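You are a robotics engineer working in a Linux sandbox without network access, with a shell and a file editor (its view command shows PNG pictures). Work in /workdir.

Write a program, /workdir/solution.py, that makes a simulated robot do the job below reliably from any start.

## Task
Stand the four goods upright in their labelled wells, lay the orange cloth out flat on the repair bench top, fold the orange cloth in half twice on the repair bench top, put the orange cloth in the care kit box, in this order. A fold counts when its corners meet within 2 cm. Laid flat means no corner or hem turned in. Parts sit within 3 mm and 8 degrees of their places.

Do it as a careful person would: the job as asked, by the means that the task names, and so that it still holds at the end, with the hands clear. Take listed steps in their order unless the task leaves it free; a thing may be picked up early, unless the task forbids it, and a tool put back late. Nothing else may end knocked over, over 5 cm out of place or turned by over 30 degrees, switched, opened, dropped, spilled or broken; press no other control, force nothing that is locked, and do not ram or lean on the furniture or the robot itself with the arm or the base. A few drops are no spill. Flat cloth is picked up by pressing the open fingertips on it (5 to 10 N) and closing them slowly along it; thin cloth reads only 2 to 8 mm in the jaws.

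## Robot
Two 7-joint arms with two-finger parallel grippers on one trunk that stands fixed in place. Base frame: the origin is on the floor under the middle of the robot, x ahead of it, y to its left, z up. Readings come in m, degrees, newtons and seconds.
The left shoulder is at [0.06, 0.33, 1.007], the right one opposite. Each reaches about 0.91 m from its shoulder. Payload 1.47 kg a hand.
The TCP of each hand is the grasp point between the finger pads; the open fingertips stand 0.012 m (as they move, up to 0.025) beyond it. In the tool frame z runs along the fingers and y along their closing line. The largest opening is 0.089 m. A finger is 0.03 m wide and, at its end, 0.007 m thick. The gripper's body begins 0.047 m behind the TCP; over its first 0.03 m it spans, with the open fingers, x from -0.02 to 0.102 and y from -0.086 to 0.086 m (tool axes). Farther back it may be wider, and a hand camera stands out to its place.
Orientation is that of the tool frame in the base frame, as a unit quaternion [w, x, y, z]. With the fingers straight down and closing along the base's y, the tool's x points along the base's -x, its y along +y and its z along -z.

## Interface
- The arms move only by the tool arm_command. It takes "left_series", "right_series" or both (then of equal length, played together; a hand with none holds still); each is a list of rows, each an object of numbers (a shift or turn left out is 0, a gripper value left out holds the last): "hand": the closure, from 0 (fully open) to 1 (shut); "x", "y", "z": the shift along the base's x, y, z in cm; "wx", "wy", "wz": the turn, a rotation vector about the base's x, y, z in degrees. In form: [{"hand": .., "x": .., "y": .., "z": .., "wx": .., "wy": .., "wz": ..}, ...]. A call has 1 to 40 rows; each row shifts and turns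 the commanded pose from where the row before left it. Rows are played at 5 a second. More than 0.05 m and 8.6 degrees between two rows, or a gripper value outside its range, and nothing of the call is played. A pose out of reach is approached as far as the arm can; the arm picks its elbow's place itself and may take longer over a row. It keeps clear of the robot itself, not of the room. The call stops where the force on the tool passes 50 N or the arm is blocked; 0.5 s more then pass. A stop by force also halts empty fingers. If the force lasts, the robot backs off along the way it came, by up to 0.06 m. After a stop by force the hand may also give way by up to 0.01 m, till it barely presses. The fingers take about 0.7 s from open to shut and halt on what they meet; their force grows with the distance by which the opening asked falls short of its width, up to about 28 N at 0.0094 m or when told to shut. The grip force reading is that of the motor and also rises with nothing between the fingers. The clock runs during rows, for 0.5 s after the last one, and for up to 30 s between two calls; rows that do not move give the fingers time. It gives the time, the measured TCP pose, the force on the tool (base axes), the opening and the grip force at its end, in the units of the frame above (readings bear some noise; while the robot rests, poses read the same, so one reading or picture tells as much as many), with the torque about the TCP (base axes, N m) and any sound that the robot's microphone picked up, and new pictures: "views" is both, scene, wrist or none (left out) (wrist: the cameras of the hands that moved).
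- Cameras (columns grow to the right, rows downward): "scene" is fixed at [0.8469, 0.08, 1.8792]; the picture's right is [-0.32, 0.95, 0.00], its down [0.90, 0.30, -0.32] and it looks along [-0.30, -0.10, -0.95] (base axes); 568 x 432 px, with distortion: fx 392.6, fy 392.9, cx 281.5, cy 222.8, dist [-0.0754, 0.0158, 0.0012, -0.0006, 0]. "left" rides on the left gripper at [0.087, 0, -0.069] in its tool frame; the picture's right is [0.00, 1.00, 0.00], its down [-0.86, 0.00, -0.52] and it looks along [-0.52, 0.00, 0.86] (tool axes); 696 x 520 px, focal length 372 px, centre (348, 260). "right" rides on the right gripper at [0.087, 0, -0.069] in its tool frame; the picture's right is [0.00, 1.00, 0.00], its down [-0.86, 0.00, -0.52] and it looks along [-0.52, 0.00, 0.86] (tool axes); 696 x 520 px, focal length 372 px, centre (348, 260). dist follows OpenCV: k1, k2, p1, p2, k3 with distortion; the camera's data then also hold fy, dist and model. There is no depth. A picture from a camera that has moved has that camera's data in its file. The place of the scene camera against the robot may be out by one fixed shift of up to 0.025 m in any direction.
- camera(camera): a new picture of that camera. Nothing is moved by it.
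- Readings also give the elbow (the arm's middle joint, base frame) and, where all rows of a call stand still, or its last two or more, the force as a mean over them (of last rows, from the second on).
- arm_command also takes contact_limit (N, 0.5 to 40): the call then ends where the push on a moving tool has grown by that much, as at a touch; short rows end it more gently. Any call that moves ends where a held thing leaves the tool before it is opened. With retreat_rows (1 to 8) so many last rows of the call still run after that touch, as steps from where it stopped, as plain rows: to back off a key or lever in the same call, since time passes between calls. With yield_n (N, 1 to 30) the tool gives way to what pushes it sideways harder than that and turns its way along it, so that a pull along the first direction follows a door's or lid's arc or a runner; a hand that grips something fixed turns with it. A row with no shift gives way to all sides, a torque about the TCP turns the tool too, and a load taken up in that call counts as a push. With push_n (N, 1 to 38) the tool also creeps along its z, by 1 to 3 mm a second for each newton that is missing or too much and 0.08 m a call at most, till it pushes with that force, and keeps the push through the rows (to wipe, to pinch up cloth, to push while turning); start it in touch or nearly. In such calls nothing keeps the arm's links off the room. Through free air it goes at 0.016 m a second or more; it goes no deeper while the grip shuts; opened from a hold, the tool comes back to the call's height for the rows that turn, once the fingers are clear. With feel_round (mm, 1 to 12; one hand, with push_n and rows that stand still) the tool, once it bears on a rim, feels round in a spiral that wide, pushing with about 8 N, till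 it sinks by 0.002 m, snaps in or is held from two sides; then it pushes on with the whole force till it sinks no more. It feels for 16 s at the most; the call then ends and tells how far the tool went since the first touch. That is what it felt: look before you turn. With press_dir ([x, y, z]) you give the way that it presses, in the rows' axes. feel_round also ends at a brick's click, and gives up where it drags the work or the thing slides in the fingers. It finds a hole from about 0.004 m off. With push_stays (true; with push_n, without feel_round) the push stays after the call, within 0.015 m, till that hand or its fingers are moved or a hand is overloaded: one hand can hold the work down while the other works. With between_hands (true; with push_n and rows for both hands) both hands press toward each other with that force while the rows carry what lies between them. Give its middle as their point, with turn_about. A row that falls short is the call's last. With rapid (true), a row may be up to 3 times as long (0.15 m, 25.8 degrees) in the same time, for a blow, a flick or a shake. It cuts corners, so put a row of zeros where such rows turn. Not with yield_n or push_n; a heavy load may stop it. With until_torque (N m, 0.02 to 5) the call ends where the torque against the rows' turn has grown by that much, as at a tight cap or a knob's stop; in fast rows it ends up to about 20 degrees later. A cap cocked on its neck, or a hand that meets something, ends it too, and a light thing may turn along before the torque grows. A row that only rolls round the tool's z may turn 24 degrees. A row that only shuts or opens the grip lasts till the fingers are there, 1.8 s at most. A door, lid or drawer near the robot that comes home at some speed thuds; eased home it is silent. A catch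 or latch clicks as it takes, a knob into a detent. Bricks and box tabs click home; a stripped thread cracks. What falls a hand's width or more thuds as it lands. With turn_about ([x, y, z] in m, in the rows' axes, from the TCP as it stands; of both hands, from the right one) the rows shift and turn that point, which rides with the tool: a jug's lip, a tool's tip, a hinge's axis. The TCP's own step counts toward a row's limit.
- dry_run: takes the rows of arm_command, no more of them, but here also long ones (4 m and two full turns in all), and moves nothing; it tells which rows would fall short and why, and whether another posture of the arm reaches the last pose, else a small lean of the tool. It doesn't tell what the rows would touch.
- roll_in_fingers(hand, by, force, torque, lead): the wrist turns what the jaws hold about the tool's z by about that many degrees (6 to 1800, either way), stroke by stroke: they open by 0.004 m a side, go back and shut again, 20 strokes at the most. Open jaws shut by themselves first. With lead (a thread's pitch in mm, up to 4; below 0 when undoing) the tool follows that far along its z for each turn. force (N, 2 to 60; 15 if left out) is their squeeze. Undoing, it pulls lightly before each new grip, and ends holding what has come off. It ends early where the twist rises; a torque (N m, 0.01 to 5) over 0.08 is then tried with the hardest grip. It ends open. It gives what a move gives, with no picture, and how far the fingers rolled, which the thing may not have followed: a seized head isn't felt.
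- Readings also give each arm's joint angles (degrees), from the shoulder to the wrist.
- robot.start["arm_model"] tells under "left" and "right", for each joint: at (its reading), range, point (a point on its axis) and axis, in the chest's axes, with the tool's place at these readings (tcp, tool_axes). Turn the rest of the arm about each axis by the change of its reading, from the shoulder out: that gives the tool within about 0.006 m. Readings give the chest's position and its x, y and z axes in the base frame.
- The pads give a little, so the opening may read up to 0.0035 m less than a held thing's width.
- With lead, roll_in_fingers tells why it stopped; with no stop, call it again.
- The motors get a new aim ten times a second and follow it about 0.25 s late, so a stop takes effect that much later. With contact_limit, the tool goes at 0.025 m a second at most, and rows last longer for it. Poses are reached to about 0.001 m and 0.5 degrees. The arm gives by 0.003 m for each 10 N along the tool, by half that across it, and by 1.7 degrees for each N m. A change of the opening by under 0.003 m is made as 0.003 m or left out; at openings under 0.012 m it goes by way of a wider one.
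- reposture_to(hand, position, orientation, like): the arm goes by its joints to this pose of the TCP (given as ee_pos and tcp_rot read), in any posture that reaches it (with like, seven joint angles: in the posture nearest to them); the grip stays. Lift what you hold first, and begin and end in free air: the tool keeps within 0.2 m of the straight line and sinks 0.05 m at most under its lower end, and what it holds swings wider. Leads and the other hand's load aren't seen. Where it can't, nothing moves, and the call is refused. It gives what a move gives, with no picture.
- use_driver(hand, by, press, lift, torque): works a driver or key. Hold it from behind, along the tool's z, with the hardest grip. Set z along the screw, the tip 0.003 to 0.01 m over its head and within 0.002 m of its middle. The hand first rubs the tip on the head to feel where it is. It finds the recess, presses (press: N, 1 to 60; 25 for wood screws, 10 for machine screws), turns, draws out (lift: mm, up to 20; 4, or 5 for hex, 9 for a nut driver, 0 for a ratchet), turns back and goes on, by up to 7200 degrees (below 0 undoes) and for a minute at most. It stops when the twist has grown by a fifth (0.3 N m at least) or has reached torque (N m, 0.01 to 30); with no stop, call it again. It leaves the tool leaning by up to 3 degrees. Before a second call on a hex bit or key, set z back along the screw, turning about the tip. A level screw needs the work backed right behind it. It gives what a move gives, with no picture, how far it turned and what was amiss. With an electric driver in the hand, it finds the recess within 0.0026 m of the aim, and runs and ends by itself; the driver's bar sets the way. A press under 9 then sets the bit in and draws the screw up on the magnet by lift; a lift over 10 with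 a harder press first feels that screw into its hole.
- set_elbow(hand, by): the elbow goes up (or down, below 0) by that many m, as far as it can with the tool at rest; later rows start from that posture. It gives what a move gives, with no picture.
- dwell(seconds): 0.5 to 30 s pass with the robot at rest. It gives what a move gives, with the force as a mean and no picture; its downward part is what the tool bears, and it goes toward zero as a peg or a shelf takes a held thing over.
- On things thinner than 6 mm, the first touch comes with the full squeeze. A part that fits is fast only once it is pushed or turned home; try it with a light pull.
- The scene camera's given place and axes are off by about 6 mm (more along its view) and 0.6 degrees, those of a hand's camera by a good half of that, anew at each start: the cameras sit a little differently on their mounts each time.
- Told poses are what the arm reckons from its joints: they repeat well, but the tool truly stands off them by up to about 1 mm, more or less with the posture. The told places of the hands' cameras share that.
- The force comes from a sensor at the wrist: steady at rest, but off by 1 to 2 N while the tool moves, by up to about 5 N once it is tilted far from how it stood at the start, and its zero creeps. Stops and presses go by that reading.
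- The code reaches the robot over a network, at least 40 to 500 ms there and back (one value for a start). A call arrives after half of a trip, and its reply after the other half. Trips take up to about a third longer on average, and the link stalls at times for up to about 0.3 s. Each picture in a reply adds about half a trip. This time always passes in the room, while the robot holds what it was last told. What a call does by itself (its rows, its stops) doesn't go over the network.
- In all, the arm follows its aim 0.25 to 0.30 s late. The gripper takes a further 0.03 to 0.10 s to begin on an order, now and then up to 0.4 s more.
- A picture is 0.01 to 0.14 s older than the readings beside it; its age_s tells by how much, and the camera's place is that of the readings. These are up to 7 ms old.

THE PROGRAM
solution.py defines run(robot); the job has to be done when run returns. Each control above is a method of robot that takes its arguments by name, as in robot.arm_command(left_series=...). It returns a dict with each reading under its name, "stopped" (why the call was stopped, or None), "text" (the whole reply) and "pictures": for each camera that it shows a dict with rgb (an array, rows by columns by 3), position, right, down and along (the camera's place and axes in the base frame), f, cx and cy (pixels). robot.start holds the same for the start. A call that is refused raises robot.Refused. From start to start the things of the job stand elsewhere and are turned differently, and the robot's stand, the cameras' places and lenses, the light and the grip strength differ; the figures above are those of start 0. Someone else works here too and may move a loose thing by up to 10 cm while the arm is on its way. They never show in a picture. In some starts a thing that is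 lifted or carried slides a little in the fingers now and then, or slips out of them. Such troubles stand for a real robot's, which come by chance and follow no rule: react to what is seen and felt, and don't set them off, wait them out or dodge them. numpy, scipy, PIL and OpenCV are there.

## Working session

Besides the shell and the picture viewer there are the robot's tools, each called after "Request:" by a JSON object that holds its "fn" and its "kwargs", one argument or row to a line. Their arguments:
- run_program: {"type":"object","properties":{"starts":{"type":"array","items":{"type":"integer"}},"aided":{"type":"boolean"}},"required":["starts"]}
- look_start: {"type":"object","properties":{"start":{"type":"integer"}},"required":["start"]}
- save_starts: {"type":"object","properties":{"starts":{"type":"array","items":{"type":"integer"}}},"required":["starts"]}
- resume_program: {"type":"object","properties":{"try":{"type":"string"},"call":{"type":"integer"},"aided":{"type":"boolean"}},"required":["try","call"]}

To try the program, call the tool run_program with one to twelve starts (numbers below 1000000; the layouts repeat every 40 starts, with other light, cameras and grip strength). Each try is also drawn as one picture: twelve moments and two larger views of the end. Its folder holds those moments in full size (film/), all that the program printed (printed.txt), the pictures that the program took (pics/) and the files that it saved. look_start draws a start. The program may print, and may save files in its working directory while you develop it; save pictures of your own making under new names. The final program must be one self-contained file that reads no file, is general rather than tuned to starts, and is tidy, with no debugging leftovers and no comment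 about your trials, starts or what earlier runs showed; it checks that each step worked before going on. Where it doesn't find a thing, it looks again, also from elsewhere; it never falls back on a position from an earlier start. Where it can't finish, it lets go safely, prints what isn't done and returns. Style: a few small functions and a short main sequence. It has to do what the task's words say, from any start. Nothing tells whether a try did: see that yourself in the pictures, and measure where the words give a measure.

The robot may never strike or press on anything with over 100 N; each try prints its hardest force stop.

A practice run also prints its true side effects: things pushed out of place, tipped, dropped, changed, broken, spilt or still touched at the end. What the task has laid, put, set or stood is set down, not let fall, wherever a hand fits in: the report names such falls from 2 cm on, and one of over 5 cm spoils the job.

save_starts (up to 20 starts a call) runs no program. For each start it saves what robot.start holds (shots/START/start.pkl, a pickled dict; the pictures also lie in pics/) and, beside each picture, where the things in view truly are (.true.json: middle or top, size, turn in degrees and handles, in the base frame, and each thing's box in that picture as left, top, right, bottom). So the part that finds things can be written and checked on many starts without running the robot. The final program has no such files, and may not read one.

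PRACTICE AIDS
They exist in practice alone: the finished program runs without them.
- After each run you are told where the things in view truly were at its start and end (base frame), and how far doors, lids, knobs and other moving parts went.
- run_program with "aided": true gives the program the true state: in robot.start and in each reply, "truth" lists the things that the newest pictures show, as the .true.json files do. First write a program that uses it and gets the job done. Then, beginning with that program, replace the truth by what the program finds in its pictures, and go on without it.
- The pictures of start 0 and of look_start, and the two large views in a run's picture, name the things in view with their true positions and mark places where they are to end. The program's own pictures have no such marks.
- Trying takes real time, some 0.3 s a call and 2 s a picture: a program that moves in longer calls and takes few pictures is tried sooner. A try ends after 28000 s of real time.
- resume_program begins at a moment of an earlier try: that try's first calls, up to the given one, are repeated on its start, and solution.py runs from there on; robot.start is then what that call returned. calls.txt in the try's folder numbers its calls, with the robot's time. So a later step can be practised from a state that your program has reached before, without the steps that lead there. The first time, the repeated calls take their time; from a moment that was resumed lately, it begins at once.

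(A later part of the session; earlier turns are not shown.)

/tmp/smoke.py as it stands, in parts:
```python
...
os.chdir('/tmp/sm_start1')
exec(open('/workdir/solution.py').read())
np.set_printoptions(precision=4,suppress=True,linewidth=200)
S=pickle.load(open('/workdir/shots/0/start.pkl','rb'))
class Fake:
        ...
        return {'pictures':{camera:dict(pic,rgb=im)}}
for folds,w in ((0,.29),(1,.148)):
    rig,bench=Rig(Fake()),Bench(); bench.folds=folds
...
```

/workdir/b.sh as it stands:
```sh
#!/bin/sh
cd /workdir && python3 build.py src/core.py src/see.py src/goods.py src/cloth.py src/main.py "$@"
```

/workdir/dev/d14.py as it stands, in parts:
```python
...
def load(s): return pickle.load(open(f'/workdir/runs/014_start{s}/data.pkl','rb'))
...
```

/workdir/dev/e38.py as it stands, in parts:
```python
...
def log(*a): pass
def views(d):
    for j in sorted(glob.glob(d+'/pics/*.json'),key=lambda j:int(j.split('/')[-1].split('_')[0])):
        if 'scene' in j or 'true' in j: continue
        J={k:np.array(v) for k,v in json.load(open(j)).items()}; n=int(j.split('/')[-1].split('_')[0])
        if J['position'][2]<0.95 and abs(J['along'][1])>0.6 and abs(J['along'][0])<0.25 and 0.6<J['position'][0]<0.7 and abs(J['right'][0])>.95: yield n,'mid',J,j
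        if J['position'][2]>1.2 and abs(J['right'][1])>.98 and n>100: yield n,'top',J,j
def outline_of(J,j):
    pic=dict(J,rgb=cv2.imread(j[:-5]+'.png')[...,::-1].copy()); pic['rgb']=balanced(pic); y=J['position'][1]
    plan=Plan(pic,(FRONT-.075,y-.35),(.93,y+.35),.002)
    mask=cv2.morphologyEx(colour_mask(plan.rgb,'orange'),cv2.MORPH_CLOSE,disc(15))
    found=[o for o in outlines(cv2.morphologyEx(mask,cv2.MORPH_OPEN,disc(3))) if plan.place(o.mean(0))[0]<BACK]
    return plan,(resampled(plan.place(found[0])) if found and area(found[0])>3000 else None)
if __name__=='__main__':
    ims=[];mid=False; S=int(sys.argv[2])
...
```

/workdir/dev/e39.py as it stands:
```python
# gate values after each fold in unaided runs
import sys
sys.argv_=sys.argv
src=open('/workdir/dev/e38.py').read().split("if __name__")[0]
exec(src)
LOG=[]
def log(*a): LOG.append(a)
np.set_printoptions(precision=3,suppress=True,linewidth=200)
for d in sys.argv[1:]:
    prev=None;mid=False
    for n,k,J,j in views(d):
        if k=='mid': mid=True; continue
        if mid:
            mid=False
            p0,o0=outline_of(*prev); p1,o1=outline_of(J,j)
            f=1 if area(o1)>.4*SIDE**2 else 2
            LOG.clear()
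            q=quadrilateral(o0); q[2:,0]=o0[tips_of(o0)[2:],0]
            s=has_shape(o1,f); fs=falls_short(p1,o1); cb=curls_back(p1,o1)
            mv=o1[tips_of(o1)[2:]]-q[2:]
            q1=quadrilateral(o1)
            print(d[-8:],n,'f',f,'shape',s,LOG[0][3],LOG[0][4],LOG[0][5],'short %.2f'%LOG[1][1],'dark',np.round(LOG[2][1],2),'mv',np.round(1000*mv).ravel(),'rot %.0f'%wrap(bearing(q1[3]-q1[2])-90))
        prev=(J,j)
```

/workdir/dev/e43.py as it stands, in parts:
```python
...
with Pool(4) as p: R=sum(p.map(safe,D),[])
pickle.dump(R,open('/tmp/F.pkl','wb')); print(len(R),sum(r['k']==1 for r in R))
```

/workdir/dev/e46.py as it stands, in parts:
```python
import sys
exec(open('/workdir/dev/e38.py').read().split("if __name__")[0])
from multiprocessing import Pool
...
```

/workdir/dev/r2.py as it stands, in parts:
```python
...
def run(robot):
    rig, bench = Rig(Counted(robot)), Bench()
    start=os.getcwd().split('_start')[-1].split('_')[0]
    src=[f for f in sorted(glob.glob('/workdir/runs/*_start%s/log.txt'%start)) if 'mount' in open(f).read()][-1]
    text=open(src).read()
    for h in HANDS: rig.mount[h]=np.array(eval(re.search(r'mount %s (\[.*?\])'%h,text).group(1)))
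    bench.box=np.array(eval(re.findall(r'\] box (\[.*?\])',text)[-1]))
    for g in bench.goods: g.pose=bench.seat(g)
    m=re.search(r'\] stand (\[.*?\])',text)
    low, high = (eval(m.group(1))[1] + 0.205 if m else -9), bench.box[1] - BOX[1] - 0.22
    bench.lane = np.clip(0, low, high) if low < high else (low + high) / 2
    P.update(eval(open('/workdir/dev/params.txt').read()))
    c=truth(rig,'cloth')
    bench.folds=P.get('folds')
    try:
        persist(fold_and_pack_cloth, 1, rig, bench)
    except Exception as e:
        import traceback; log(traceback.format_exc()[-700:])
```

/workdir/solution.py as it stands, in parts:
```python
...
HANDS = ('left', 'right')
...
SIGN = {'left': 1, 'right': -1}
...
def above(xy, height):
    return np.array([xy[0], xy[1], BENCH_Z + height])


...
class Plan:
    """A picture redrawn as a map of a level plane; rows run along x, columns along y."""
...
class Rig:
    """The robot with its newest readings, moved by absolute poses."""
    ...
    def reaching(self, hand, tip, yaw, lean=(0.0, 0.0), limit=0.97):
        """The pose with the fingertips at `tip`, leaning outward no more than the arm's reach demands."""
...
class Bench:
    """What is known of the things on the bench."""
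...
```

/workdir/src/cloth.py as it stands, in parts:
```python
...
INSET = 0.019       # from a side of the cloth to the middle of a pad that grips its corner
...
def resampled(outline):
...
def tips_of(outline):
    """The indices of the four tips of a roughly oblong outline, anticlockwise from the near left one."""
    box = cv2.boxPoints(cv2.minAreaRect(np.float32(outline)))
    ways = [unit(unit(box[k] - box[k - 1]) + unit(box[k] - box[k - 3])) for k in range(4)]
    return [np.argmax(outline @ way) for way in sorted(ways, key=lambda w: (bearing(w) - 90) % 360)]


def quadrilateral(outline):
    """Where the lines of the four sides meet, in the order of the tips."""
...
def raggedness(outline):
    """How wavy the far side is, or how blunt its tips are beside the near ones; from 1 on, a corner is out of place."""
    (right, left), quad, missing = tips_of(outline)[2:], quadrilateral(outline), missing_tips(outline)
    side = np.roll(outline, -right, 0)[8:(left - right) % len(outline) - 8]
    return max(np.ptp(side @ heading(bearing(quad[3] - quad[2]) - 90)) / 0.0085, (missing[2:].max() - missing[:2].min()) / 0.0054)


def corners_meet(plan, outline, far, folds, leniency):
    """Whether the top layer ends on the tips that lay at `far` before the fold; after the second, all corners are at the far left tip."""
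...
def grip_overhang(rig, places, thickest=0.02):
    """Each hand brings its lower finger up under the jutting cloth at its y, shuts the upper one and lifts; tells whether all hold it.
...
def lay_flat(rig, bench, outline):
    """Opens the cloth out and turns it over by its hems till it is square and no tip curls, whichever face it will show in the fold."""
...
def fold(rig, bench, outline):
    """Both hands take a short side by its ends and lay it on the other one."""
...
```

View /workdir/v/b.png

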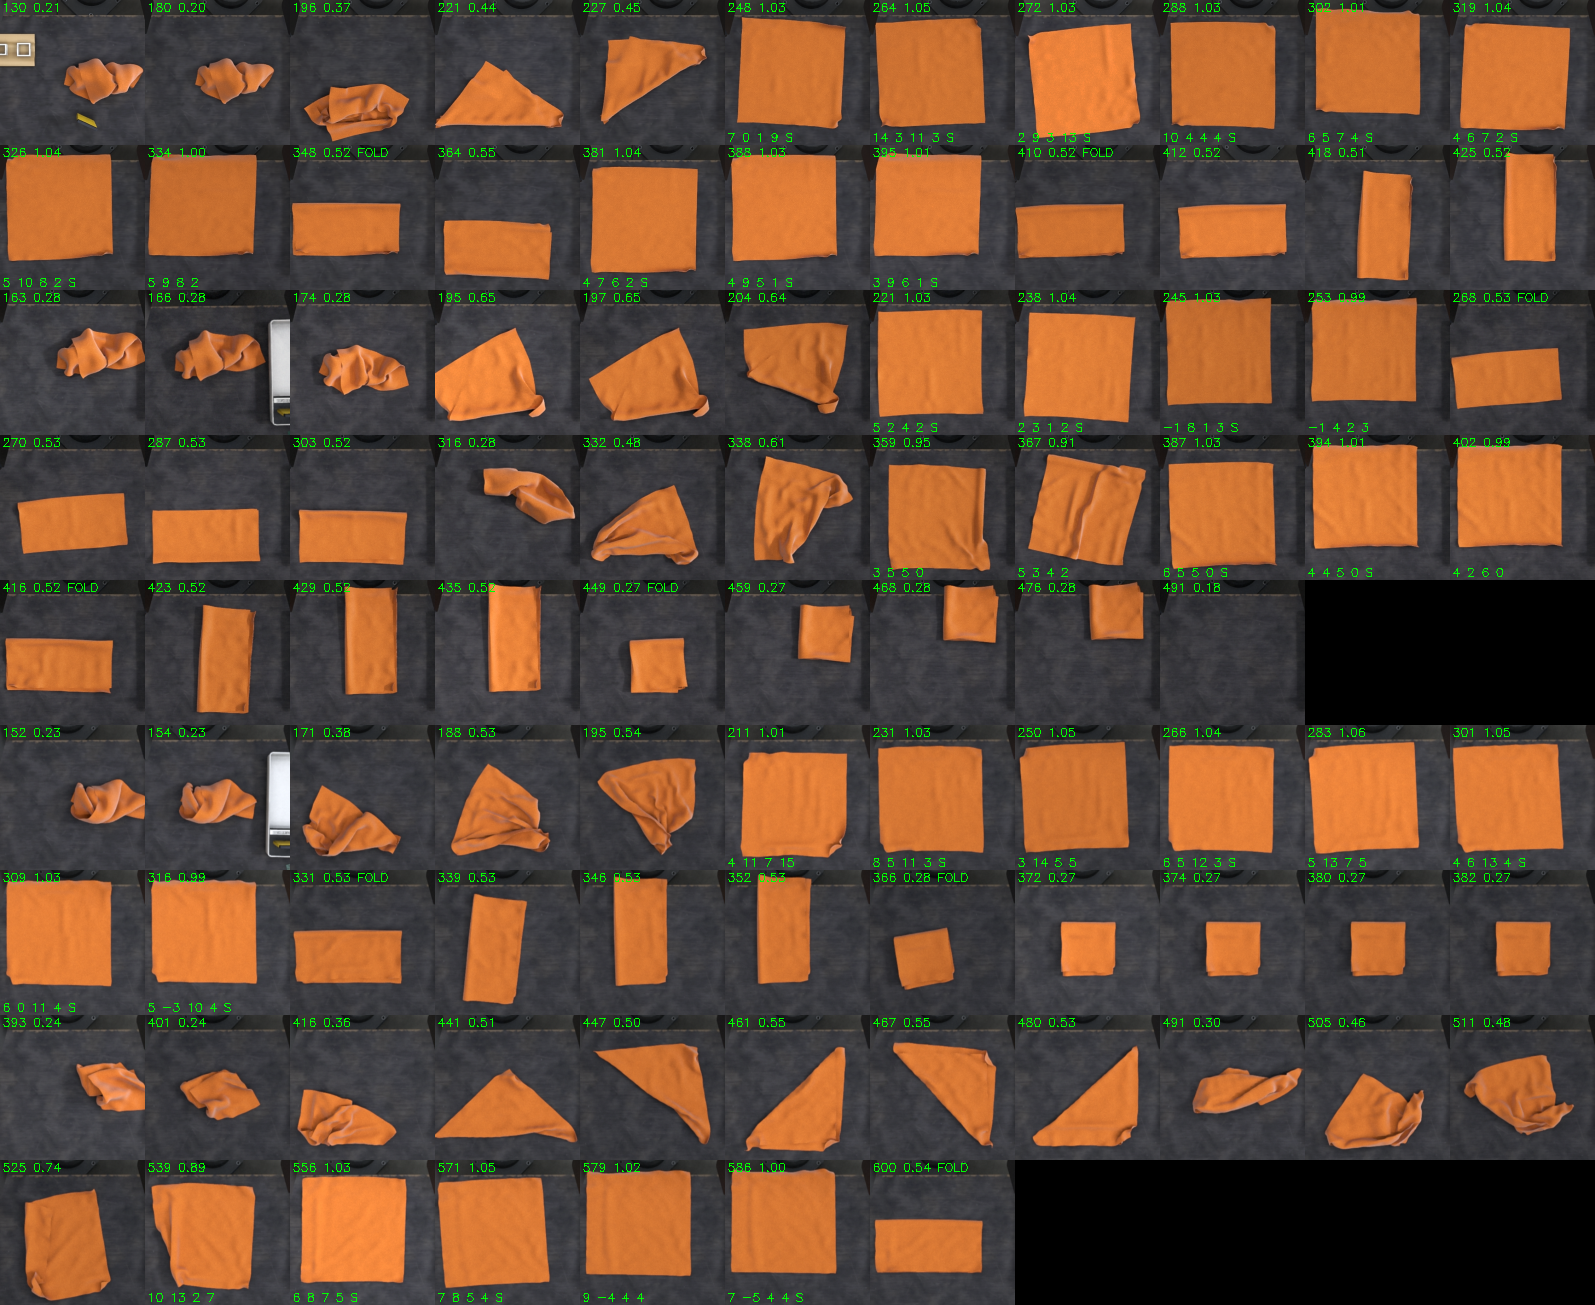

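```bash
cd /workdir && sed -i 's|missing\[:2\].min()) / 0.0054)|missing[:2].min()) / 0.0065)|' src/cloth.py && ./b.sh --final && cat > /tmp/smoke3.py <<'EOF'
import pickle
exec(open('/workdir/dev/e38.py').read().split("if __name__")[0])
del log
exec(open('/workdir/solution.py').read())
np.set_printoptions(precision=3,suppress=True,linewidth=200)
s=open('/tmp/smoke.py').read(); exec(s[s.index("S=pickle"):s.index("for folds,w")])
_a,_t=attempt,turn_round
def attempt(m,*a): r=_a(m,*a); print(m.__name__,bool(r),end='; '); return r
def turn_round(*a): print('Q',a[5:],end='; '); return _t(*a)
def setup():
    rig,bench=Rig(Fake()),Bench(); bench.box=np.array([.65,.28,0]); bench.lane=-.07
    rig.rest = {h: rig.reaching(h, above((0.6, bench.lane + 0.33 * SIGN[h]), 0.3), 0) for h in HANDS}
    return rig,bench
def look_at_cloth(rig,bench):
    n=seq.pop(0); print('[%d]'%n,end=' '); bench.plan,o=outline_of(*V[n]); return o
for d,seq in (('046_start147',[378,397,616,634,650,668,685]),('046_start153',[284,309,316,333,317,333]),('045_start144',[240,256,263,280,296]),('046_start146',[290,306,322,339])):
    V={n:(J,j) for n,k,J,j in views('/workdir/runs/'+d)}; seq=[n for n in seq if n in V]
    rig,bench=setup()
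    try: lay_flat(rig,bench,look_at_cloth(rig,bench)); print('FLAT')
    except IndexError as e: print('out of views',e)
for d,n in (('046_start152',292),('046_start154',298)):
    V={n:(J,j) for n,k,J,j in views('/workdir/runs/'+d)}; seq=[n]; rig,bench=setup(); bench.folds=0
    q=quadrilateral(outline_of(*V[n])[1]); Q=q.copy(); Q[:2,0]=.452; SH=np.zeros(2)
    def take_side(rig,bench,outline,y):
        grip_overhang(rig,{h:c[1]-INSET*SIGN[h] for h,c in zip(HANDS,Q)}); return Q.copy()
    fold(rig,bench,resampled(np.concatenate([np.linspace(Q[i],Q[(i+1)%4],200) for i in range(4)]))); print(d,'folds',bench.folds)
for r in sorted(pickle.load(open('/tmp/F.pkl','rb')),key=lambda r:(r['k'],r['end'])):
    plan=Plan.__new__(Plan); plan.rgb,plan.low,plan.step=r['rgb'],r['low'],.001; o=r['o']
    print('%d:%d%s'%(r['k'],r['end'],'+' if corners_meet(plan,o,o[tips_of(o)[2:]],r['k'],1) else 'X'),end=' ')
EOF
python3 /tmp/smoke3.py; echo; grep -c "log(\|#D\|curls_back" solution.py; python3 -m pyflakes solution.py 2>&1 | head; cp solution.py dev/final_v14.py; cp src/cloth.py dev/cloth_v14.py
```

```text
[378] turn_over True; [397] Q ('left',); [616] turn_over True; [634] turn_over True; [650] turn_over True; [668] FLAT
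[284] turn_over True; [309] Q ('left',); [316] turn_over True; [333] turn_over True; [333] turn_over True; out of views pop from empty list
[256] turn_over True; [263] Q ('left',); [280] turn_over True; out of views pop from empty list
[290] turn_over True; [306] turn_over True; [322] Q ('right',); [339] turn_over True; out of views pop from empty list
[292] 046_start152 folds None
[298] 046_start154 folds 1
1:-1+ 1:-1+ 1:-1+ 1:-1+ 1:-1X 1:-1+ 1:-1+ 1:-1X 1:5+ 1:8+ 1:8+ 1:9+ 1:10+ 1:10+ 1:11+ 1:12+ 1:12+ 1:13+ 1:13+ 1:13+ 1:14+ 1:14+ 1:14+ 1:14+ 1:15+ 1:16+ 1:16+ 1:18+ 1:20+ 1:20+ 1:23X 1:24X 1:24X 1:25X 1:27X 1:28X 1:34X 1:36+ 2:-1+ 2:-1+ 2:-1X 2:-1+ 2:-1+ 2:5+ 2:8+ 2:8+ 2:9+ 2:10+ 2:10+ 2:11+ 2:12+ 2:12+ 2:13+ 2:13+ 2:13+ 2:14+ 2:14+ 2:14+ 2:14+ 2:15+ 2:16+ 2:16+ 2:18+ 2:20+ 2:20+ 2:23+ 2:24+ 2:24+ 2:25+ 2:27+ 2:28+ 2:34+ 2:36X 
0
python3.13: No module named pyflakes
```

Request:
{"fn": "run_program", "kwargs": {
  "starts": [155,156,157,158,159,160,161,162,163,164]
}}

```text
start 155: the program ran to its end; ended at 1279 s after 519 calls; force stops 0; side effects: none; picture: runs/047_start155/film.png
truly, at the start (base frame, m): screen spray middle [0.78, -0.459, 0.774], turned 62.0 degrees; green tube of cotton buds middle [0.684, -0.206, 0.807], turned -97.0 degrees; red dust brush middle [0.66, -0.326, 0.815], turned -83.0 degrees; yellow felt squeegee middle [0.669, -0.394, 0.802], turned -83.0 degrees; orange cloth middle [0.657, -0.007, 0.779], its own corners [[0.599, -0.009, 0.761], [0.65, -0.094, 0.761], [0.592, -0.036, 0.789], [0.724, 0.097, 0.761]], 22% lying open; repair bench top top [0.825, 0.26, 0.76], turned -90.0 degrees; care kit box top [0.615, 0.28, 0.764], turned -90.0 degrees
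truly, at the end (base frame, m): screen spray middle [0.751, 0.358, 0.812], turned 62.0 degrees; green tube of cotton buds middle [0.752, 0.314, 0.805], turned -64.0 degrees; red dust brush middle [0.752, 0.276, 0.813], turned -26.0 degrees; yellow felt squeegee middle [0.752, 0.218, 0.8], turned -90.0 degrees; orange cloth middle [0.621, 0.274, 0.767], its own corners [[0.682, 0.35, 0.765], [0.682, 0.353, 0.766], [0.68, 0.351, 0.767], [0.675, 0.351, 0.773]], 26% lying open; repair bench top top [0.825, 0.26, 0.76], turned -90.0 degrees; care kit box top [0.615, 0.28, 0.764], turned -90.0 degrees; care kit box middle [0.651, 0.28, 0.773], turned -90.0 degrees; goods stand middle [0.656, -0.31, 0.771], turned -82.0 degrees; phone main board middle [0.84, 0.26, 0.761], turned -78.0 degrees; job card middle [0.795, 0.5, 0.76], turned -90.0 degrees; screen cleaning sponge middle [0.9, 0.39, 0.77]
truly, parts that move: heating plate knob turns from 0 (shut) to 120 (open) degrees: 0 at the start, 0 to 0 on the way, 0 at the end; holder clamp knob turns from 0 (shut) to 5400 (open) degrees: 0 at the start, 0 to 0 on the way, 0 at the end; tweezers leg turns from 0 (shut) to 5 (open) degrees: -0 at the start, -0 to -0 on the way, -0 at the end; holder jaw slides from 0 (shut) to 45 (open) mm: 0 at the start, 0 to 0 on the way, 0 at the end
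The goods stand in their wells.
The cloth lies folded in the box.

start 156: the program ran to its end; ended at 1276 s after 482 calls; force stops 0; side effects: none; picture: runs/047_start156/film.png
truly, at the start (base frame, m): screen spray middle [0.504, -0.329, 0.808], turned -97.0 degrees; green tube of cotton buds middle [0.667, -0.432, 0.801], turned 140.0 degrees; red dust brush middle [0.58, -0.341, 0.815], turned -91.0 degrees; yellow felt squeegee middle [0.579, -0.409, 0.802], turned -91.0 degrees; orange cloth middle [0.56, -0.06, 0.78], its own corners [[0.523, -0.067, 0.761], [0.587, -0.156, 0.761], [0.513, -0.106, 0.768], [0.575, 0.054, 0.761]], 22% lying open; repair bench top top [0.825, 0.21, 0.76], turned -90.0 degrees; care kit box top [0.615, 0.23, 0.764], turned -90.0 degrees; goods stand middle [0.581, -0.323, 0.771], turned -91.0 degrees; care kit box middle [0.65, 0.23, 0.773], turned -90.0 degrees
truly, at the end (base frame, m): screen spray middle [0.757, 0.305, 0.812], turned -42.0 degrees; green tube of cotton buds middle [0.757, 0.26, 0.805], turned 178.0 degrees; red dust brush middle [0.758, 0.222, 0.813], turned -28.0 degrees; yellow felt squeegee middle [0.759, 0.164, 0.8], turned -89.0 degrees; orange cloth middle [0.626, 0.219, 0.767], its own corners [[0.689, 0.303, 0.765], [0.676, 0.296, 0.766], [0.677, 0.296, 0.765], [0.684, 0.305, 0.768]], 27% lying open; repair bench top top [0.825, 0.21, 0.76], turned -90.0 degrees; care kit box top [0.621, 0.225, 0.764], turned -89.0 degrees; care kit box middle [0.656, 0.226, 0.773], turned -89.0 degrees; goods stand middle [0.578, -0.323, 0.771], turned -92.0 degrees; phone main board middle [0.84, 0.21, 0.761], turned -78.0 degrees; job card middle [0.795, 0.45, 0.76], turned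 -90.0 degrees; screen cleaning sponge middle [0.9, 0.34, 0.77]
truly, parts that move: tweezers leg turns from 0 (shut) to 5 (open) degrees: -0 at the start, -0 to -0 on the way, -0 at the end; holder jaw slides from 0 (shut) to 45 (open) mm: 0 at the start, 0 to 0 on the way, 0 at the end; heating plate knob turns from 0 (shut) to 120 (open) degrees: 0 at the start, 0 to 0 on the way, 0 at the end; holder clamp knob turns from 0 (shut) to 5400 (open) degrees: 0 at the start, 0 to 0 on the way, 0 at the end
The goods stand in their wells.
The cloth lies folded in the box.

start 157: the program ran to its end; ended at 1027 s after 386 calls; force stops 0; side effects: none; picture: runs/047_start157/film.png
truly, at the start (base frame, m): screen spray middle [0.507, -0.271, 0.808], turned 107.0 degrees; green tube of cotton buds middle [0.591, -0.359, 0.807], turned -27.0 degrees; red dust brush middle [0.629, -0.281, 0.815], turned -93.0 degrees; yellow felt squeegee middle [0.625, -0.349, 0.802], turned -93.0 degrees; orange cloth middle [0.656, 0.003, 0.778], its own corners [[0.616, 0.002, 0.761], [0.637, -0.105, 0.763], [0.589, -0.021, 0.775], [0.747, 0.098, 0.761]], 24% lying open; repair bench top top [0.825, 0.26, 0.76], turned -90.0 degrees; care kit box top [0.615, 0.28, 0.764], turned -90.0 degrees; goods stand middle [0.63, -0.263, 0.771], turned -93.0 degrees; care kit box middle [0.65, 0.28, 0.773], turned -90.0 degrees
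truly, at the end (base frame, m): screen spray middle [0.758, 0.359, 0.812], turned 155.0 degrees; green tube of cotton buds middle [0.757, 0.316, 0.805], turned 36.0 degrees; red dust brush middle [0.758, 0.277, 0.813], turned -50.0 degrees; yellow felt squeegee middle [0.758, 0.218, 0.8], turned -89.0 degrees; orange cloth middle [0.628, 0.28, 0.767], its own corners [[0.689, 0.357, 0.766], [0.687, 0.355, 0.765], [0.683, 0.36, 0.773], [0.69, 0.355, 0.773]], 26% lying open; repair bench top top [0.825, 0.26, 0.76], turned -90.0 degrees; care kit box top [0.621, 0.281, 0.764], turned -90.0 degrees; care kit box middle [0.656, 0.281, 0.773], turned -90.0 degrees; goods stand middle [0.63, -0.264, 0.771], turned -93.0 degrees; phone main board middle [0.84, 0.26, 0.761], turned -78.0 degrees; job card middle [0.795, 0.5, 0.76], turned -90.0 degrees; screen cleaning sponge middle [0.9, 0.39, 0.77]
truly, parts that move: holder clamp knob turns from 0 (shut) to 5400 (open) degrees: 0 at the start, 0 to 0 on the way, 0 at the end; tweezers leg turns from 0 (shut) to 5 (open) degrees: -0 at the start, -0 to -0 on the way, -0 at the end; holder jaw slides from 0 (shut) to 45 (open) mm: 0 at the start, 0 to 0 on the way, 0 at the end; heating plate knob turns from 0 (shut) to 120 (open) degrees: 0 at the start, 0 to 0 on the way, 0 at the end
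The goods stand in their wells.
The cloth lies folded in the box.

start 158: the program ran to its end; ended at 811 s after 341 calls; force stops 0; side effects: none; picture: runs/047_start158/film.png
truly, at the start (base frame, m): screen spray middle [0.505, -0.288, 0.808], turned 9.0 degrees; green tube of cotton buds middle [0.632, -0.138, 0.801], turned 43.0 degrees; red dust brush middle [0.57, -0.333, 0.815], turned -90.0 degrees; yellow felt squeegee middle [0.57, -0.401, 0.802], turned -90.0 degrees; orange cloth middle [0.637, -0.016, 0.783], its own corners [[0.576, -0.005, 0.762], [0.644, -0.089, 0.761], [0.617, -0.057, 0.804], [0.625, 0.096, 0.761]], 20% lying open; repair bench top top [0.825, 0.26, 0.76], turned -90.0 degrees; care kit box top [0.615, 0.28, 0.764], turned -90.0 degrees; goods stand middle [0.57, -0.315, 0.771], turned -90.0 degrees; care kit box middle [0.65, 0.28, 0.773], turned -90.0 degrees
truly, at the end (base frame, m): screen spray middle [0.75, 0.359, 0.812], turned 65.0 degrees; green tube of cotton buds middle [0.751, 0.315, 0.805], turned -146.0 degrees; red dust brush middle [0.752, 0.277, 0.813], turned -37.0 degrees; yellow felt squeegee middle [0.751, 0.218, 0.8], turned -90.0 degrees; orange cloth middle [0.624, 0.277, 0.767], its own corners [[0.683, 0.354, 0.765], [0.682, 0.354, 0.766], [0.678, 0.359, 0.768], [0.68, 0.357, 0.765]], 26% lying open; repair bench top top [0.825, 0.26, 0.76], turned -90.0 degrees; care kit box top [0.614, 0.28, 0.764], turned -90.0 degrees; goods stand middle [0.57, -0.313, 0.771], turned -90.0 degrees; care kit box middle [0.65, 0.28, 0.773], turned -90.0 degrees; phone main board middle [0.84, 0.26, 0.761], turned -78.0 degrees; job card middle [0.795, 0.5, 0.76], turned -90.0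 degrees; screen cleaning sponge middle [0.9, 0.39, 0.77]
truly, parts that move: heating plate knob turns from 0 (shut) to 120 (open) degrees: 0 at the start, 0 to 0 on the way, 0 at the end; holder clamp knob turns from 0 (shut) to 5400 (open) degrees: 0 at the start, 0 to 0 on the way, 0 at the end; holder jaw slides from 0 (shut) to 45 (open) mm: 0 at the start, 0 to 0 on the way, 0 at the end
The goods stand in their wells.
The cloth lies folded in the box.

start 159: the program ran to its end; ended at 1690 s after 621 calls; force stops 0; side effects: none; picture: runs/047_start159/film.png
truly, at the start (base frame, m): screen spray middle [0.706, -0.089, 0.808], turned -145.0 degrees; green tube of cotton buds middle [0.492, -0.326, 0.801], turned -57.0 degrees; red dust brush middle [0.57, -0.283, 0.815], turned -90.0 degrees; yellow felt squeegee middle [0.57, -0.351, 0.802], turned -90.0 degrees; orange cloth middle [0.563, 0.096, 0.78], its own corners [[0.508, 0.081, 0.761], [0.534, -0.02, 0.761], [0.502, 0.059, 0.764], [0.585, 0.203, 0.761]], 22% lying open; repair bench top top [0.825, 0.31, 0.76], turned -90.0 degrees; care kit box top [0.615, 0.33, 0.764], turned -90.0 degrees; goods stand middle [0.57, -0.265, 0.771], turned -90.0 degrees
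truly, at the end (base frame, m): screen spray middle [0.75, 0.404, 0.812], turned -84.0 degrees; green tube of cotton buds middle [0.749, 0.359, 0.805], turned 64.0 degrees; red dust brush middle [0.749, 0.321, 0.813], turned -126.0 degrees; yellow felt squeegee middle [0.749, 0.264, 0.8], turned -90.0 degrees; orange cloth middle [0.622, 0.324, 0.768], its own corners [[0.68, 0.403, 0.781], [0.665, 0.376, 0.771], [0.686, 0.398, 0.765], [0.673, 0.407, 0.781]], 26% lying open; repair bench top top [0.825, 0.31, 0.76], turned -90.0 degrees; care kit box top [0.612, 0.327, 0.764], turned -91.0 degrees; goods stand middle [0.57, -0.265, 0.771], turned -90.0 degrees; care kit box middle [0.648, 0.326, 0.773], turned -91.0 degrees; phone main board middle [0.84, 0.31, 0.761], turned -78.0 degrees; job card middle [0.795, 0.55, 0.76], turned -90.0 degrees; screen cleaning sponge middle [0.9, 0.44, 0.77]
truly, parts that move: heating plate knob turns from 0 (shut) to 120 (open) degrees: 0 at the start, 0 to 0 on the way, 0 at the end; tweezers leg turns from 0 (shut) to 5 (open) degrees: -0 at the start, -0 to -0 on the way, -0 at the end; holder clamp knob turns from 0 (shut) to 5400 (open) degrees: 0 at the start, 0 to 0 on the way, 0 at the end; holder jaw slides from 0 (shut) to 45 (open) mm: 0 at the start, 0 to 0 on the way, 0 at the end
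The goods stand in their wells.
The cloth lies folded in the box.

start 160: the program ran to its end; ended at 1072 s after 402 calls; force stops 0; side effects: none; picture: runs/047_start160/film.png
truly, at the start (base frame, m): screen spray middle [0.541, -0.165, 0.808], turned -173.0 degrees; green tube of cotton buds middle [0.593, -0.425, 0.801], turned 177.0 degrees; red dust brush middle [0.646, -0.253, 0.815], turned -89.0 degrees; yellow felt squeegee middle [0.646, -0.321, 0.802], turned -89.0 degrees; orange cloth middle [0.58, 0.022, 0.783], its own corners [[0.541, 0.015, 0.761], [0.585, -0.088, 0.761], [0.517, -0.04, 0.761], [0.646, 0.074, 0.768]], 20% lying open; repair bench top top [0.825, 0.26, 0.76], turned -90.0 degrees; care kit box top [0.615, 0.28, 0.764], turned -90.0 degrees; care kit box middle [0.65, 0.28, 0.773], turned -90.0 degrees; bagged phone case middle [0.587, -0.823, 0.903], turned 160.0 degrees; phone main board middle [0.84, 0.26, 0.761], turned -78.0 degrees
truly, at the end (base frame, m): screen spray middle [0.751, 0.36, 0.812], turned -126.0 degrees; green tube of cotton buds middle [0.751, 0.315, 0.805], turned -34.0 degrees; red dust brush middle [0.752, 0.277, 0.813], turned -52.0 degrees; yellow felt squeegee middle [0.752, 0.219, 0.8], turned -90.0 degrees; orange cloth middle [0.621, 0.276, 0.767], its own corners [[0.685, 0.354, 0.765], [0.683, 0.352, 0.766], [0.682, 0.354, 0.768], [0.67, 0.356, 0.769]], 26% lying open; repair bench top top [0.825, 0.26, 0.76], turned -90.0 degrees; care kit box top [0.615, 0.28, 0.764], turned -90.0 degrees; care kit box middle [0.65, 0.28, 0.773], turned -90.0 degrees; goods stand middle [0.647, -0.233, 0.771], turned -90.0 degrees; phone main board middle [0.84, 0.26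, 0.761], turned -78.0 degrees; job card middle [0.795, 0.5, 0.76], turned -90.0 degrees; screen cleaning sponge middle [0.9, 0.39, 0.77]
truly, parts that move: holder clamp knob turns from 0 (shut) to 5400 (open) degrees: 0 at the start, 0 to 0 on the way, 0 at the end; tweezers leg turns from 0 (shut) to 5 (open) degrees: -0 at the start, -0 to -0 on the way, -0 at the end; holder jaw slides from 0 (shut) to 45 (open) mm: 0 at the start, 0 to 0 on the way, 0 at the end; heating plate knob turns from 0 (shut) to 120 (open) degrees: 0 at the start, 0 to 0 on the way, 0 at the end
The goods stand in their wells.
The cloth lies folded in the box.

start 161: the program ran to its end; ended at 1400 s after 484 calls; force stops 0; side effects: none; picture: runs/047_start161/film.png
truly, at the start (base frame, m): screen spray middle [0.511, -0.315, 0.774], turned -81.0 degrees; green tube of cotton buds middle [0.5, -0.048, 0.801], turned -177.0 degrees; red dust brush middle [0.61, -0.34, 0.815], turned -80.0 degrees; yellow felt squeegee middle [0.621, -0.407, 0.802], turned -80.0 degrees; orange cloth middle [0.637, -0.002, 0.783], its own corners [[0.583, 0.002, 0.761], [0.628, -0.087, 0.761], [0.57, -0.048, 0.787], [0.708, 0.074, 0.761]], 20% lying open; repair bench top top [0.825, 0.26, 0.76], turned -90.0 degrees; care kit box top [0.615, 0.28, 0.764], turned -90.0 degrees; goods stand middle [0.607, -0.322, 0.771], turned -80.0 degrees
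truly, at the end (base frame, m): screen spray middle [0.76, 0.36, 0.812], turned 64.0 degrees; green tube of cotton buds middle [0.76, 0.314, 0.805], turned -128.0 degrees; red dust brush middle [0.759, 0.278, 0.813], turned -31.0 degrees; yellow felt squeegee middle [0.759, 0.219, 0.8], turned -90.0 degrees; orange cloth middle [0.631, 0.281, 0.767], its own corners [[0.695, 0.354, 0.767], [0.691, 0.359, 0.765], [0.687, 0.364, 0.768], [0.697, 0.352, 0.765]], 27% lying open; repair bench top top [0.825, 0.26, 0.76], turned -90.0 degrees; care kit box top [0.622, 0.282, 0.764], turned -90.0 degrees; goods stand middle [0.608, -0.321, 0.771], turned -81.0 degrees; care kit box middle [0.658, 0.281, 0.773], turned -90.0 degrees; phone main board middle [0.84, 0.26, 0.761], turned -78.0 degrees; job card middle [0.795, 0.5, 0.76], turned -90.0 degrees; screen cleaning sponge middle [0.9, 0.39, 0.77]
truly, parts that move: heating plate knob turns from 0 (shut) to 120 (open) degrees: 0 at the start, 0 to 0 on the way, 0 at the end; tweezers leg turns from 0 (shut) to 5 (open) degrees: -0 at the start, -0 to -0 on the way, -0 at the end; holder clamp knob turns from 0 (shut) to 5400 (open) degrees: 0 at the start, 0 to 0 on the way, 0 at the end
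The goods stand in their wells.
The cloth lies folded in the box.

start 162: the program ran to its end; ended at 1144 s after 439 calls; force stops 0; side effects: none; picture: runs/047_start162/film.png
truly, at the start (base frame, m): screen spray middle [0.53, -0.482, 0.808], turned -47.0 degrees; green tube of cotton buds middle [0.553, -0.254, 0.801], turned 15.0 degrees; red dust brush middle [0.651, -0.422, 0.815], turned -96.0 degrees; yellow felt squeegee middle [0.644, -0.49, 0.802], turned -96.0 degrees; orange cloth middle [0.679, -0.078, 0.784], its own corners [[0.626, -0.073, 0.761], [0.668, -0.163, 0.761], [0.607, -0.114, 0.771], [0.765, -0.036, 0.761]], 19% lying open; repair bench top top [0.825, 0.16, 0.76], turned -90.0 degrees; care kit box top [0.615, 0.18, 0.764], turned -90.0 degrees; bagged phone case middle [0.587, -0.923, 0.903], turned 160.0 degrees; care kit box middle [0.65, 0.18, 0.773], turned -90.0 degrees
truly, at the end (base frame, m): screen spray middle [0.75, 0.26, 0.812], turned 40.0 degrees; green tube of cotton buds middle [0.75, 0.214, 0.805], turned -1.0 degrees; red dust brush middle [0.75, 0.177, 0.813], turned 59.0 degrees; yellow felt squeegee middle [0.754, 0.12, 0.8], turned -89.0 degrees; orange cloth middle [0.618, 0.174, 0.767], its own corners [[0.677, 0.25, 0.776], [0.671, 0.255, 0.776], [0.674, 0.252, 0.765], [0.672, 0.252, 0.774]], 27% lying open; repair bench top top [0.825, 0.16, 0.76], turned -90.0 degrees; care kit box top [0.614, 0.18, 0.764], turned -89.0 degrees; care kit box middle [0.65, 0.18, 0.773], turned -89.0 degrees; goods stand middle [0.655, -0.395, 0.771], turned -96.0 degrees; phone main board middle [0.84, 0.16, 0.761], turned -78.0 degrees; job card middle [0.795, 0.4, 0.76], turned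 -90.0 degrees; screen cleaning sponge middle [0.9, 0.29, 0.77]
truly, parts that move: heating plate knob turns from 0 (shut) to 120 (open) degrees: 0 at the start, 0 to 0 on the way, 0 at the end; holder jaw slides from 0 (shut) to 45 (open) mm: 0 at the start, 0 to 0 on the way, 0 at the end; holder clamp knob turns from 0 (shut) to 5400 (open) degrees: 0 at the start, 0 to 0 on the way, 0 at the end
The goods stand in their wells.
The cloth lies folded in the box.

start 163: the program ran to its end; ended at 1042 s after 434 calls; force stops 0; side effects: none; picture: runs/047_start163/film.png
truly, at the start (base frame, m): screen spray middle [0.664, -0.382, 0.808], turned 118.0 degrees; green tube of cotton buds middle [0.616, -0.134, 0.801], turned 43.0 degrees; red dust brush middle [0.546, -0.328, 0.815], turned -87.0 degrees; yellow felt squeegee middle [0.549, -0.396, 0.802], turned -87.0 degrees; orange cloth middle [0.648, 0.017, 0.78], its own corners [[0.587, -0.005, 0.761], [0.661, -0.107, 0.77], [0.615, -0.042, 0.793], [0.694, 0.105, 0.761]], 22% lying open; repair bench top top [0.825, 0.26, 0.76], turned -90.0 degrees; care kit box top [0.615, 0.28, 0.764], turned -90.0 degrees; goods stand middle [0.545, -0.31, 0.771], turned -87.0 degrees; care kit box middle [0.65, 0.28, 0.773], turned -90.0 degrees
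truly, at the end (base frame, m): screen spray middle [0.751, 0.359, 0.812], turned 170.0 degrees; green tube of cotton buds middle [0.751, 0.315, 0.805], turned 151.0 degrees; red dust brush middle [0.753, 0.276, 0.813], turned -40.0 degrees; yellow felt squeegee middle [0.752, 0.218, 0.8], turned -90.0 degrees; orange cloth middle [0.624, 0.275, 0.767], its own corners [[0.684, 0.352, 0.768], [0.684, 0.349, 0.765], [0.679, 0.353, 0.772], [0.686, 0.35, 0.768]], 26% lying open; repair bench top top [0.825, 0.26, 0.76], turned -90.0 degrees; care kit box top [0.615, 0.279, 0.764], turned -90.0 degrees; care kit box middle [0.651, 0.279, 0.773], turned -90.0 degrees; goods stand middle [0.544, -0.308, 0.771], turned -88.0 degrees; phone main board middle [0.84, 0.26, 0.761], turned -78.0 degrees; job card middle [0.795, 0.5, 0.76], turned -90.0 degrees; screen cleaning sponge middle [0.9, 0.39, 0.77]
truly, parts that move: heating plate knob turns from 0 (shut) to 120 (open) degrees: 0 at the start, 0 to 0 on the way, 0 at the end; holder jaw slides from 0 (shut) to 45 (open) mm: 0 at the start, 0 to 0 on the way, 0 at the end; holder clamp knob turns from 0 (shut) to 5400 (open) degrees: 0 at the start, 0 to 0 on the way, 0 at the end
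The goods stand in their wells.
The cloth lies folded in the box.

start 164: the program ran to its end; ended at 1143 s after 416 calls; force stops 0; side effects: none; picture: runs/047_start164/film.png
truly, at the start (base frame, m): screen spray middle [0.563, -0.036, 0.808], turned -161.0 degrees; green tube of cotton buds middle [0.535, -0.176, 0.771], turned -108.0 degrees; red dust brush middle [0.61, -0.228, 0.815], turned -106.0 degrees; yellow felt squeegee middle [0.591, -0.293, 0.802], turned -106.0 degrees; orange cloth middle [0.583, 0.083, 0.78], its own corners [[0.548, 0.098, 0.761], [0.629, 0.011, 0.761], [0.534, 0.056, 0.792], [0.625, 0.154, 0.761]], 20% lying open; repair bench top top [0.825, 0.36, 0.76], turned -90.0 degrees; care kit box top [0.615, 0.38, 0.764], turned -90.0 degrees; goods stand middle [0.615, -0.21, 0.771], turned -106.0 degrees
truly, at the end (base frame, m): screen spray middle [0.766, 0.453, 0.812], turned -174.0 degrees; green tube of cotton buds middle [0.765, 0.408, 0.805], turned -124.0 degrees; red dust brush middle [0.765, 0.37, 0.813], turned -52.0 degrees; yellow felt squeegee middle [0.764, 0.313, 0.8], turned -90.0 degrees; orange cloth middle [0.636, 0.368, 0.767], its own corners [[0.697, 0.442, 0.765], [0.687, 0.451, 0.766], [0.696, 0.446, 0.768], [0.701, 0.441, 0.768]], 27% lying open; repair bench top top [0.825, 0.36, 0.76], turned -90.0 degrees; care kit box top [0.628, 0.376, 0.764], turned -91.0 degrees; care kit box middle [0.663, 0.376, 0.773], turned -91.0 degrees; goods stand middle [0.616, -0.216, 0.771], turned -106.0 degrees; phone main board middle [0.84, 0.36, 0.761], turned -78.0 degrees; holder clamp knob middle [0.914, -0.347, 0.767], turned to 0.0 degrees (shut 0.0, open 5400.0)
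truly, parts that move: tweezers leg turns from 0 (shut) to 5 (open) degrees: -0 at the start, -0 to -0 on the way, -0 at the end; holder clamp knob turns from 0 (shut) to 5400 (open) degrees: 0 at the start, 0 to 0 on the way, 0 at the end; holder jaw slides from 0 (shut) to 45 (open) mm: 0 at the start, 0 to 0 on the way, 0 at the end; heating plate knob turns from 0 (shut) to 120 (open) degrees: 0 at the start, 0 to 0 on the way, 0 at the end
The goods stand in their wells.
The cloth lies folded in the box.
```

```bash
cd /workdir && python3 - <<'EOF'
import numpy as np
C={155:[[0.682,0.35,0.765],[0.682,0.353,0.766],[0.68,0.351,0.767],[0.675,0.351,0.773]],
156:[[0.689,0.303,0.765],[0.676,0.296,0.766],[0.677,0.296,0.765],[0.684,0.305,0.768]],
157:[[0.689,0.357,0.766],[0.687,0.355,0.765],[0.683,0.36,0.773],[0.69,0.355,0.773]],
158:[[0.683,0.354,0.765],[0.682,0.354,0.766],[0.678,0.359,0.768],[0.68,0.357,0.765]],
159:[[0.68,0.403,0.781],[0.665,0.376,0.771],[0.686,0.398,0.765],[0.673,0.407,0.781]],
160:[[0.685,0.354,0.765],[0.683,0.352,0.766],[0.682,0.354,0.768],[0.67,0.356,0.769]],
161:[[0.695,0.354,0.767],[0.691,0.359,0.765],[0.687,0.364,0.768],[0.697,0.352,0.765]],
162:[[0.677,0.25,0.776],[0.671,0.255,0.776],[0.674,0.252,0.765],[0.672,0.252,0.774]],
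163:[[0.684,0.352,0.768],[0.684,0.349,0.765],[0.679,0.353,0.772],[0.686,0.35,0.768]],
164:[[0.697,0.442,0.765],[0.687,0.451,0.766],[0.696,0.446,0.768],[0.701,0.441,0.768]]}
for s,c in C.items(): c=1000*np.array(c); print(s,round(np.linalg.norm(c[:,None]-c,axis=2).max(),1),end='; ')
EOF
echo; grep -n -A8 "def the_goods" solution.py; grep -n -B1 -A22 "^class Good" solution.py; python3 dev/e39.py runs/047_start159; python3 dev/e38.py runs/047_start159 145 b; python3 - <<'EOF'
import cv2,numpy as np,glob
ims=[]
for d in sorted(glob.glob('runs/047_start*')):
    P=sorted([p for p in glob.glob(d+'/pics/*left.png')],key=lambda j:int(j.split('/')[-1].split('_')[0]))
    im=cv2.resize(cv2.imread(P[-1]),(398,297),interpolation=cv2.INTER_AREA); cv2.putText(im,d[-3:],(2,14),0,.5,(0,255,0)); ims.append(im)
ims+=[0*ims[0]]*2
cv2.imwrite('v/a.png',np.vstack([np.hstack(ims[i:i+4]) for i in (0,4,8)]))
EOF
```

```text
155 10.7; 156 14.8; 157 10.2; 158 7.7; 159 33.5; 160 15.7; 161 15.9; 162 11.8; 163 9.5; 164 17.3; 
413:def the_goods():
414-    return [Good('spray', 'blue', [(0.016, 0.014, 0.014, 0), (0.056, 0.014, 0.014, 1), (0.065, 0.014, 0.014, 0),
415-                                   (0.08, 0.009, 0.009, 0), (0.096, 0.0085, 0.0085, 1)], 0.05, 0.0775),
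416-            Good('tube', 'green', [(0.026, 0.011, 0.011, 1), (0.062, 0.011, 0.011, 0), (0.082, 0.0115, 0.0115, 1)], 0.056, 0.0339),
417-            Good('brush', 'red', [(0.064, 0.0063, 0.0063, 1), (0.098, 0.007, 0.007, 0)], 0.05, -0.0038),
418-            Good('squeegee', 'yellow', [(0.058, 0.0025, 0.026, 1), (0.072, 0.0035, 0.0265, 0)], 0.052, -0.0617)]
419-
420-
421-def likeness(good, views, pose, hidden):
388-
389:class Good:
390-    """A stack of bands (top, half thickness, half width, in its colour or not) along its own z, foot at 0."""
391-
392-    def __init__(self, name, colour, bands, grip, well):
393-        self.name, self.colour, self.grip, self.well = name, colour, grip, np.array([0.1, well])
394-        self.length, self.round = bands[-1][0], bands[0][1] == bands[0][2]
395-        self.half = np.array(next(b[1:3] for b in bands if b[0] > grip))
396-        self.coloured = [b[3] for b in bands]
397-        ring = np.clip(heading(np.arange(0, 360, 22.5)).T * (1 if self.round else 1.5), -1, 1)
398-        self.rings = np.array([np.concatenate([np.insert(ring * b[1:3], 2, z, 1) for z in (low, b[0])])
399-                               for low, b in zip([0] + [b[0] for b in bands], bands)])
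400-        self.pose = None        # foot and axes, as last seen
401-        self.hemmed_in = False  # whether the fingers last failed to get round it
402-
403-    def is_lying(self):
404-        return self.pose[1][2, 2] < 0.9
405-
406-    def middle(self):
407-        return self.pose[0] + self.pose[1][:, 2] * self.length / 2
408-
409-    def surface(self):
410-        return self.pose[0] + np.linspace(*np.split(self.rings[:, ::2], 2, 1), 6).reshape(-1, 3) @ self.pose[1].T
411-Traceback (most recent call last):
  File "/workdir/dev/e39.py", line 19, in <module>
    s=has_shape(o1,f); fs=falls_short(p1,o1); cb=curls_back(p1,o1)
                                                 ^^^^^^^^^^
NameError: name 'curls_back' is not defined
```

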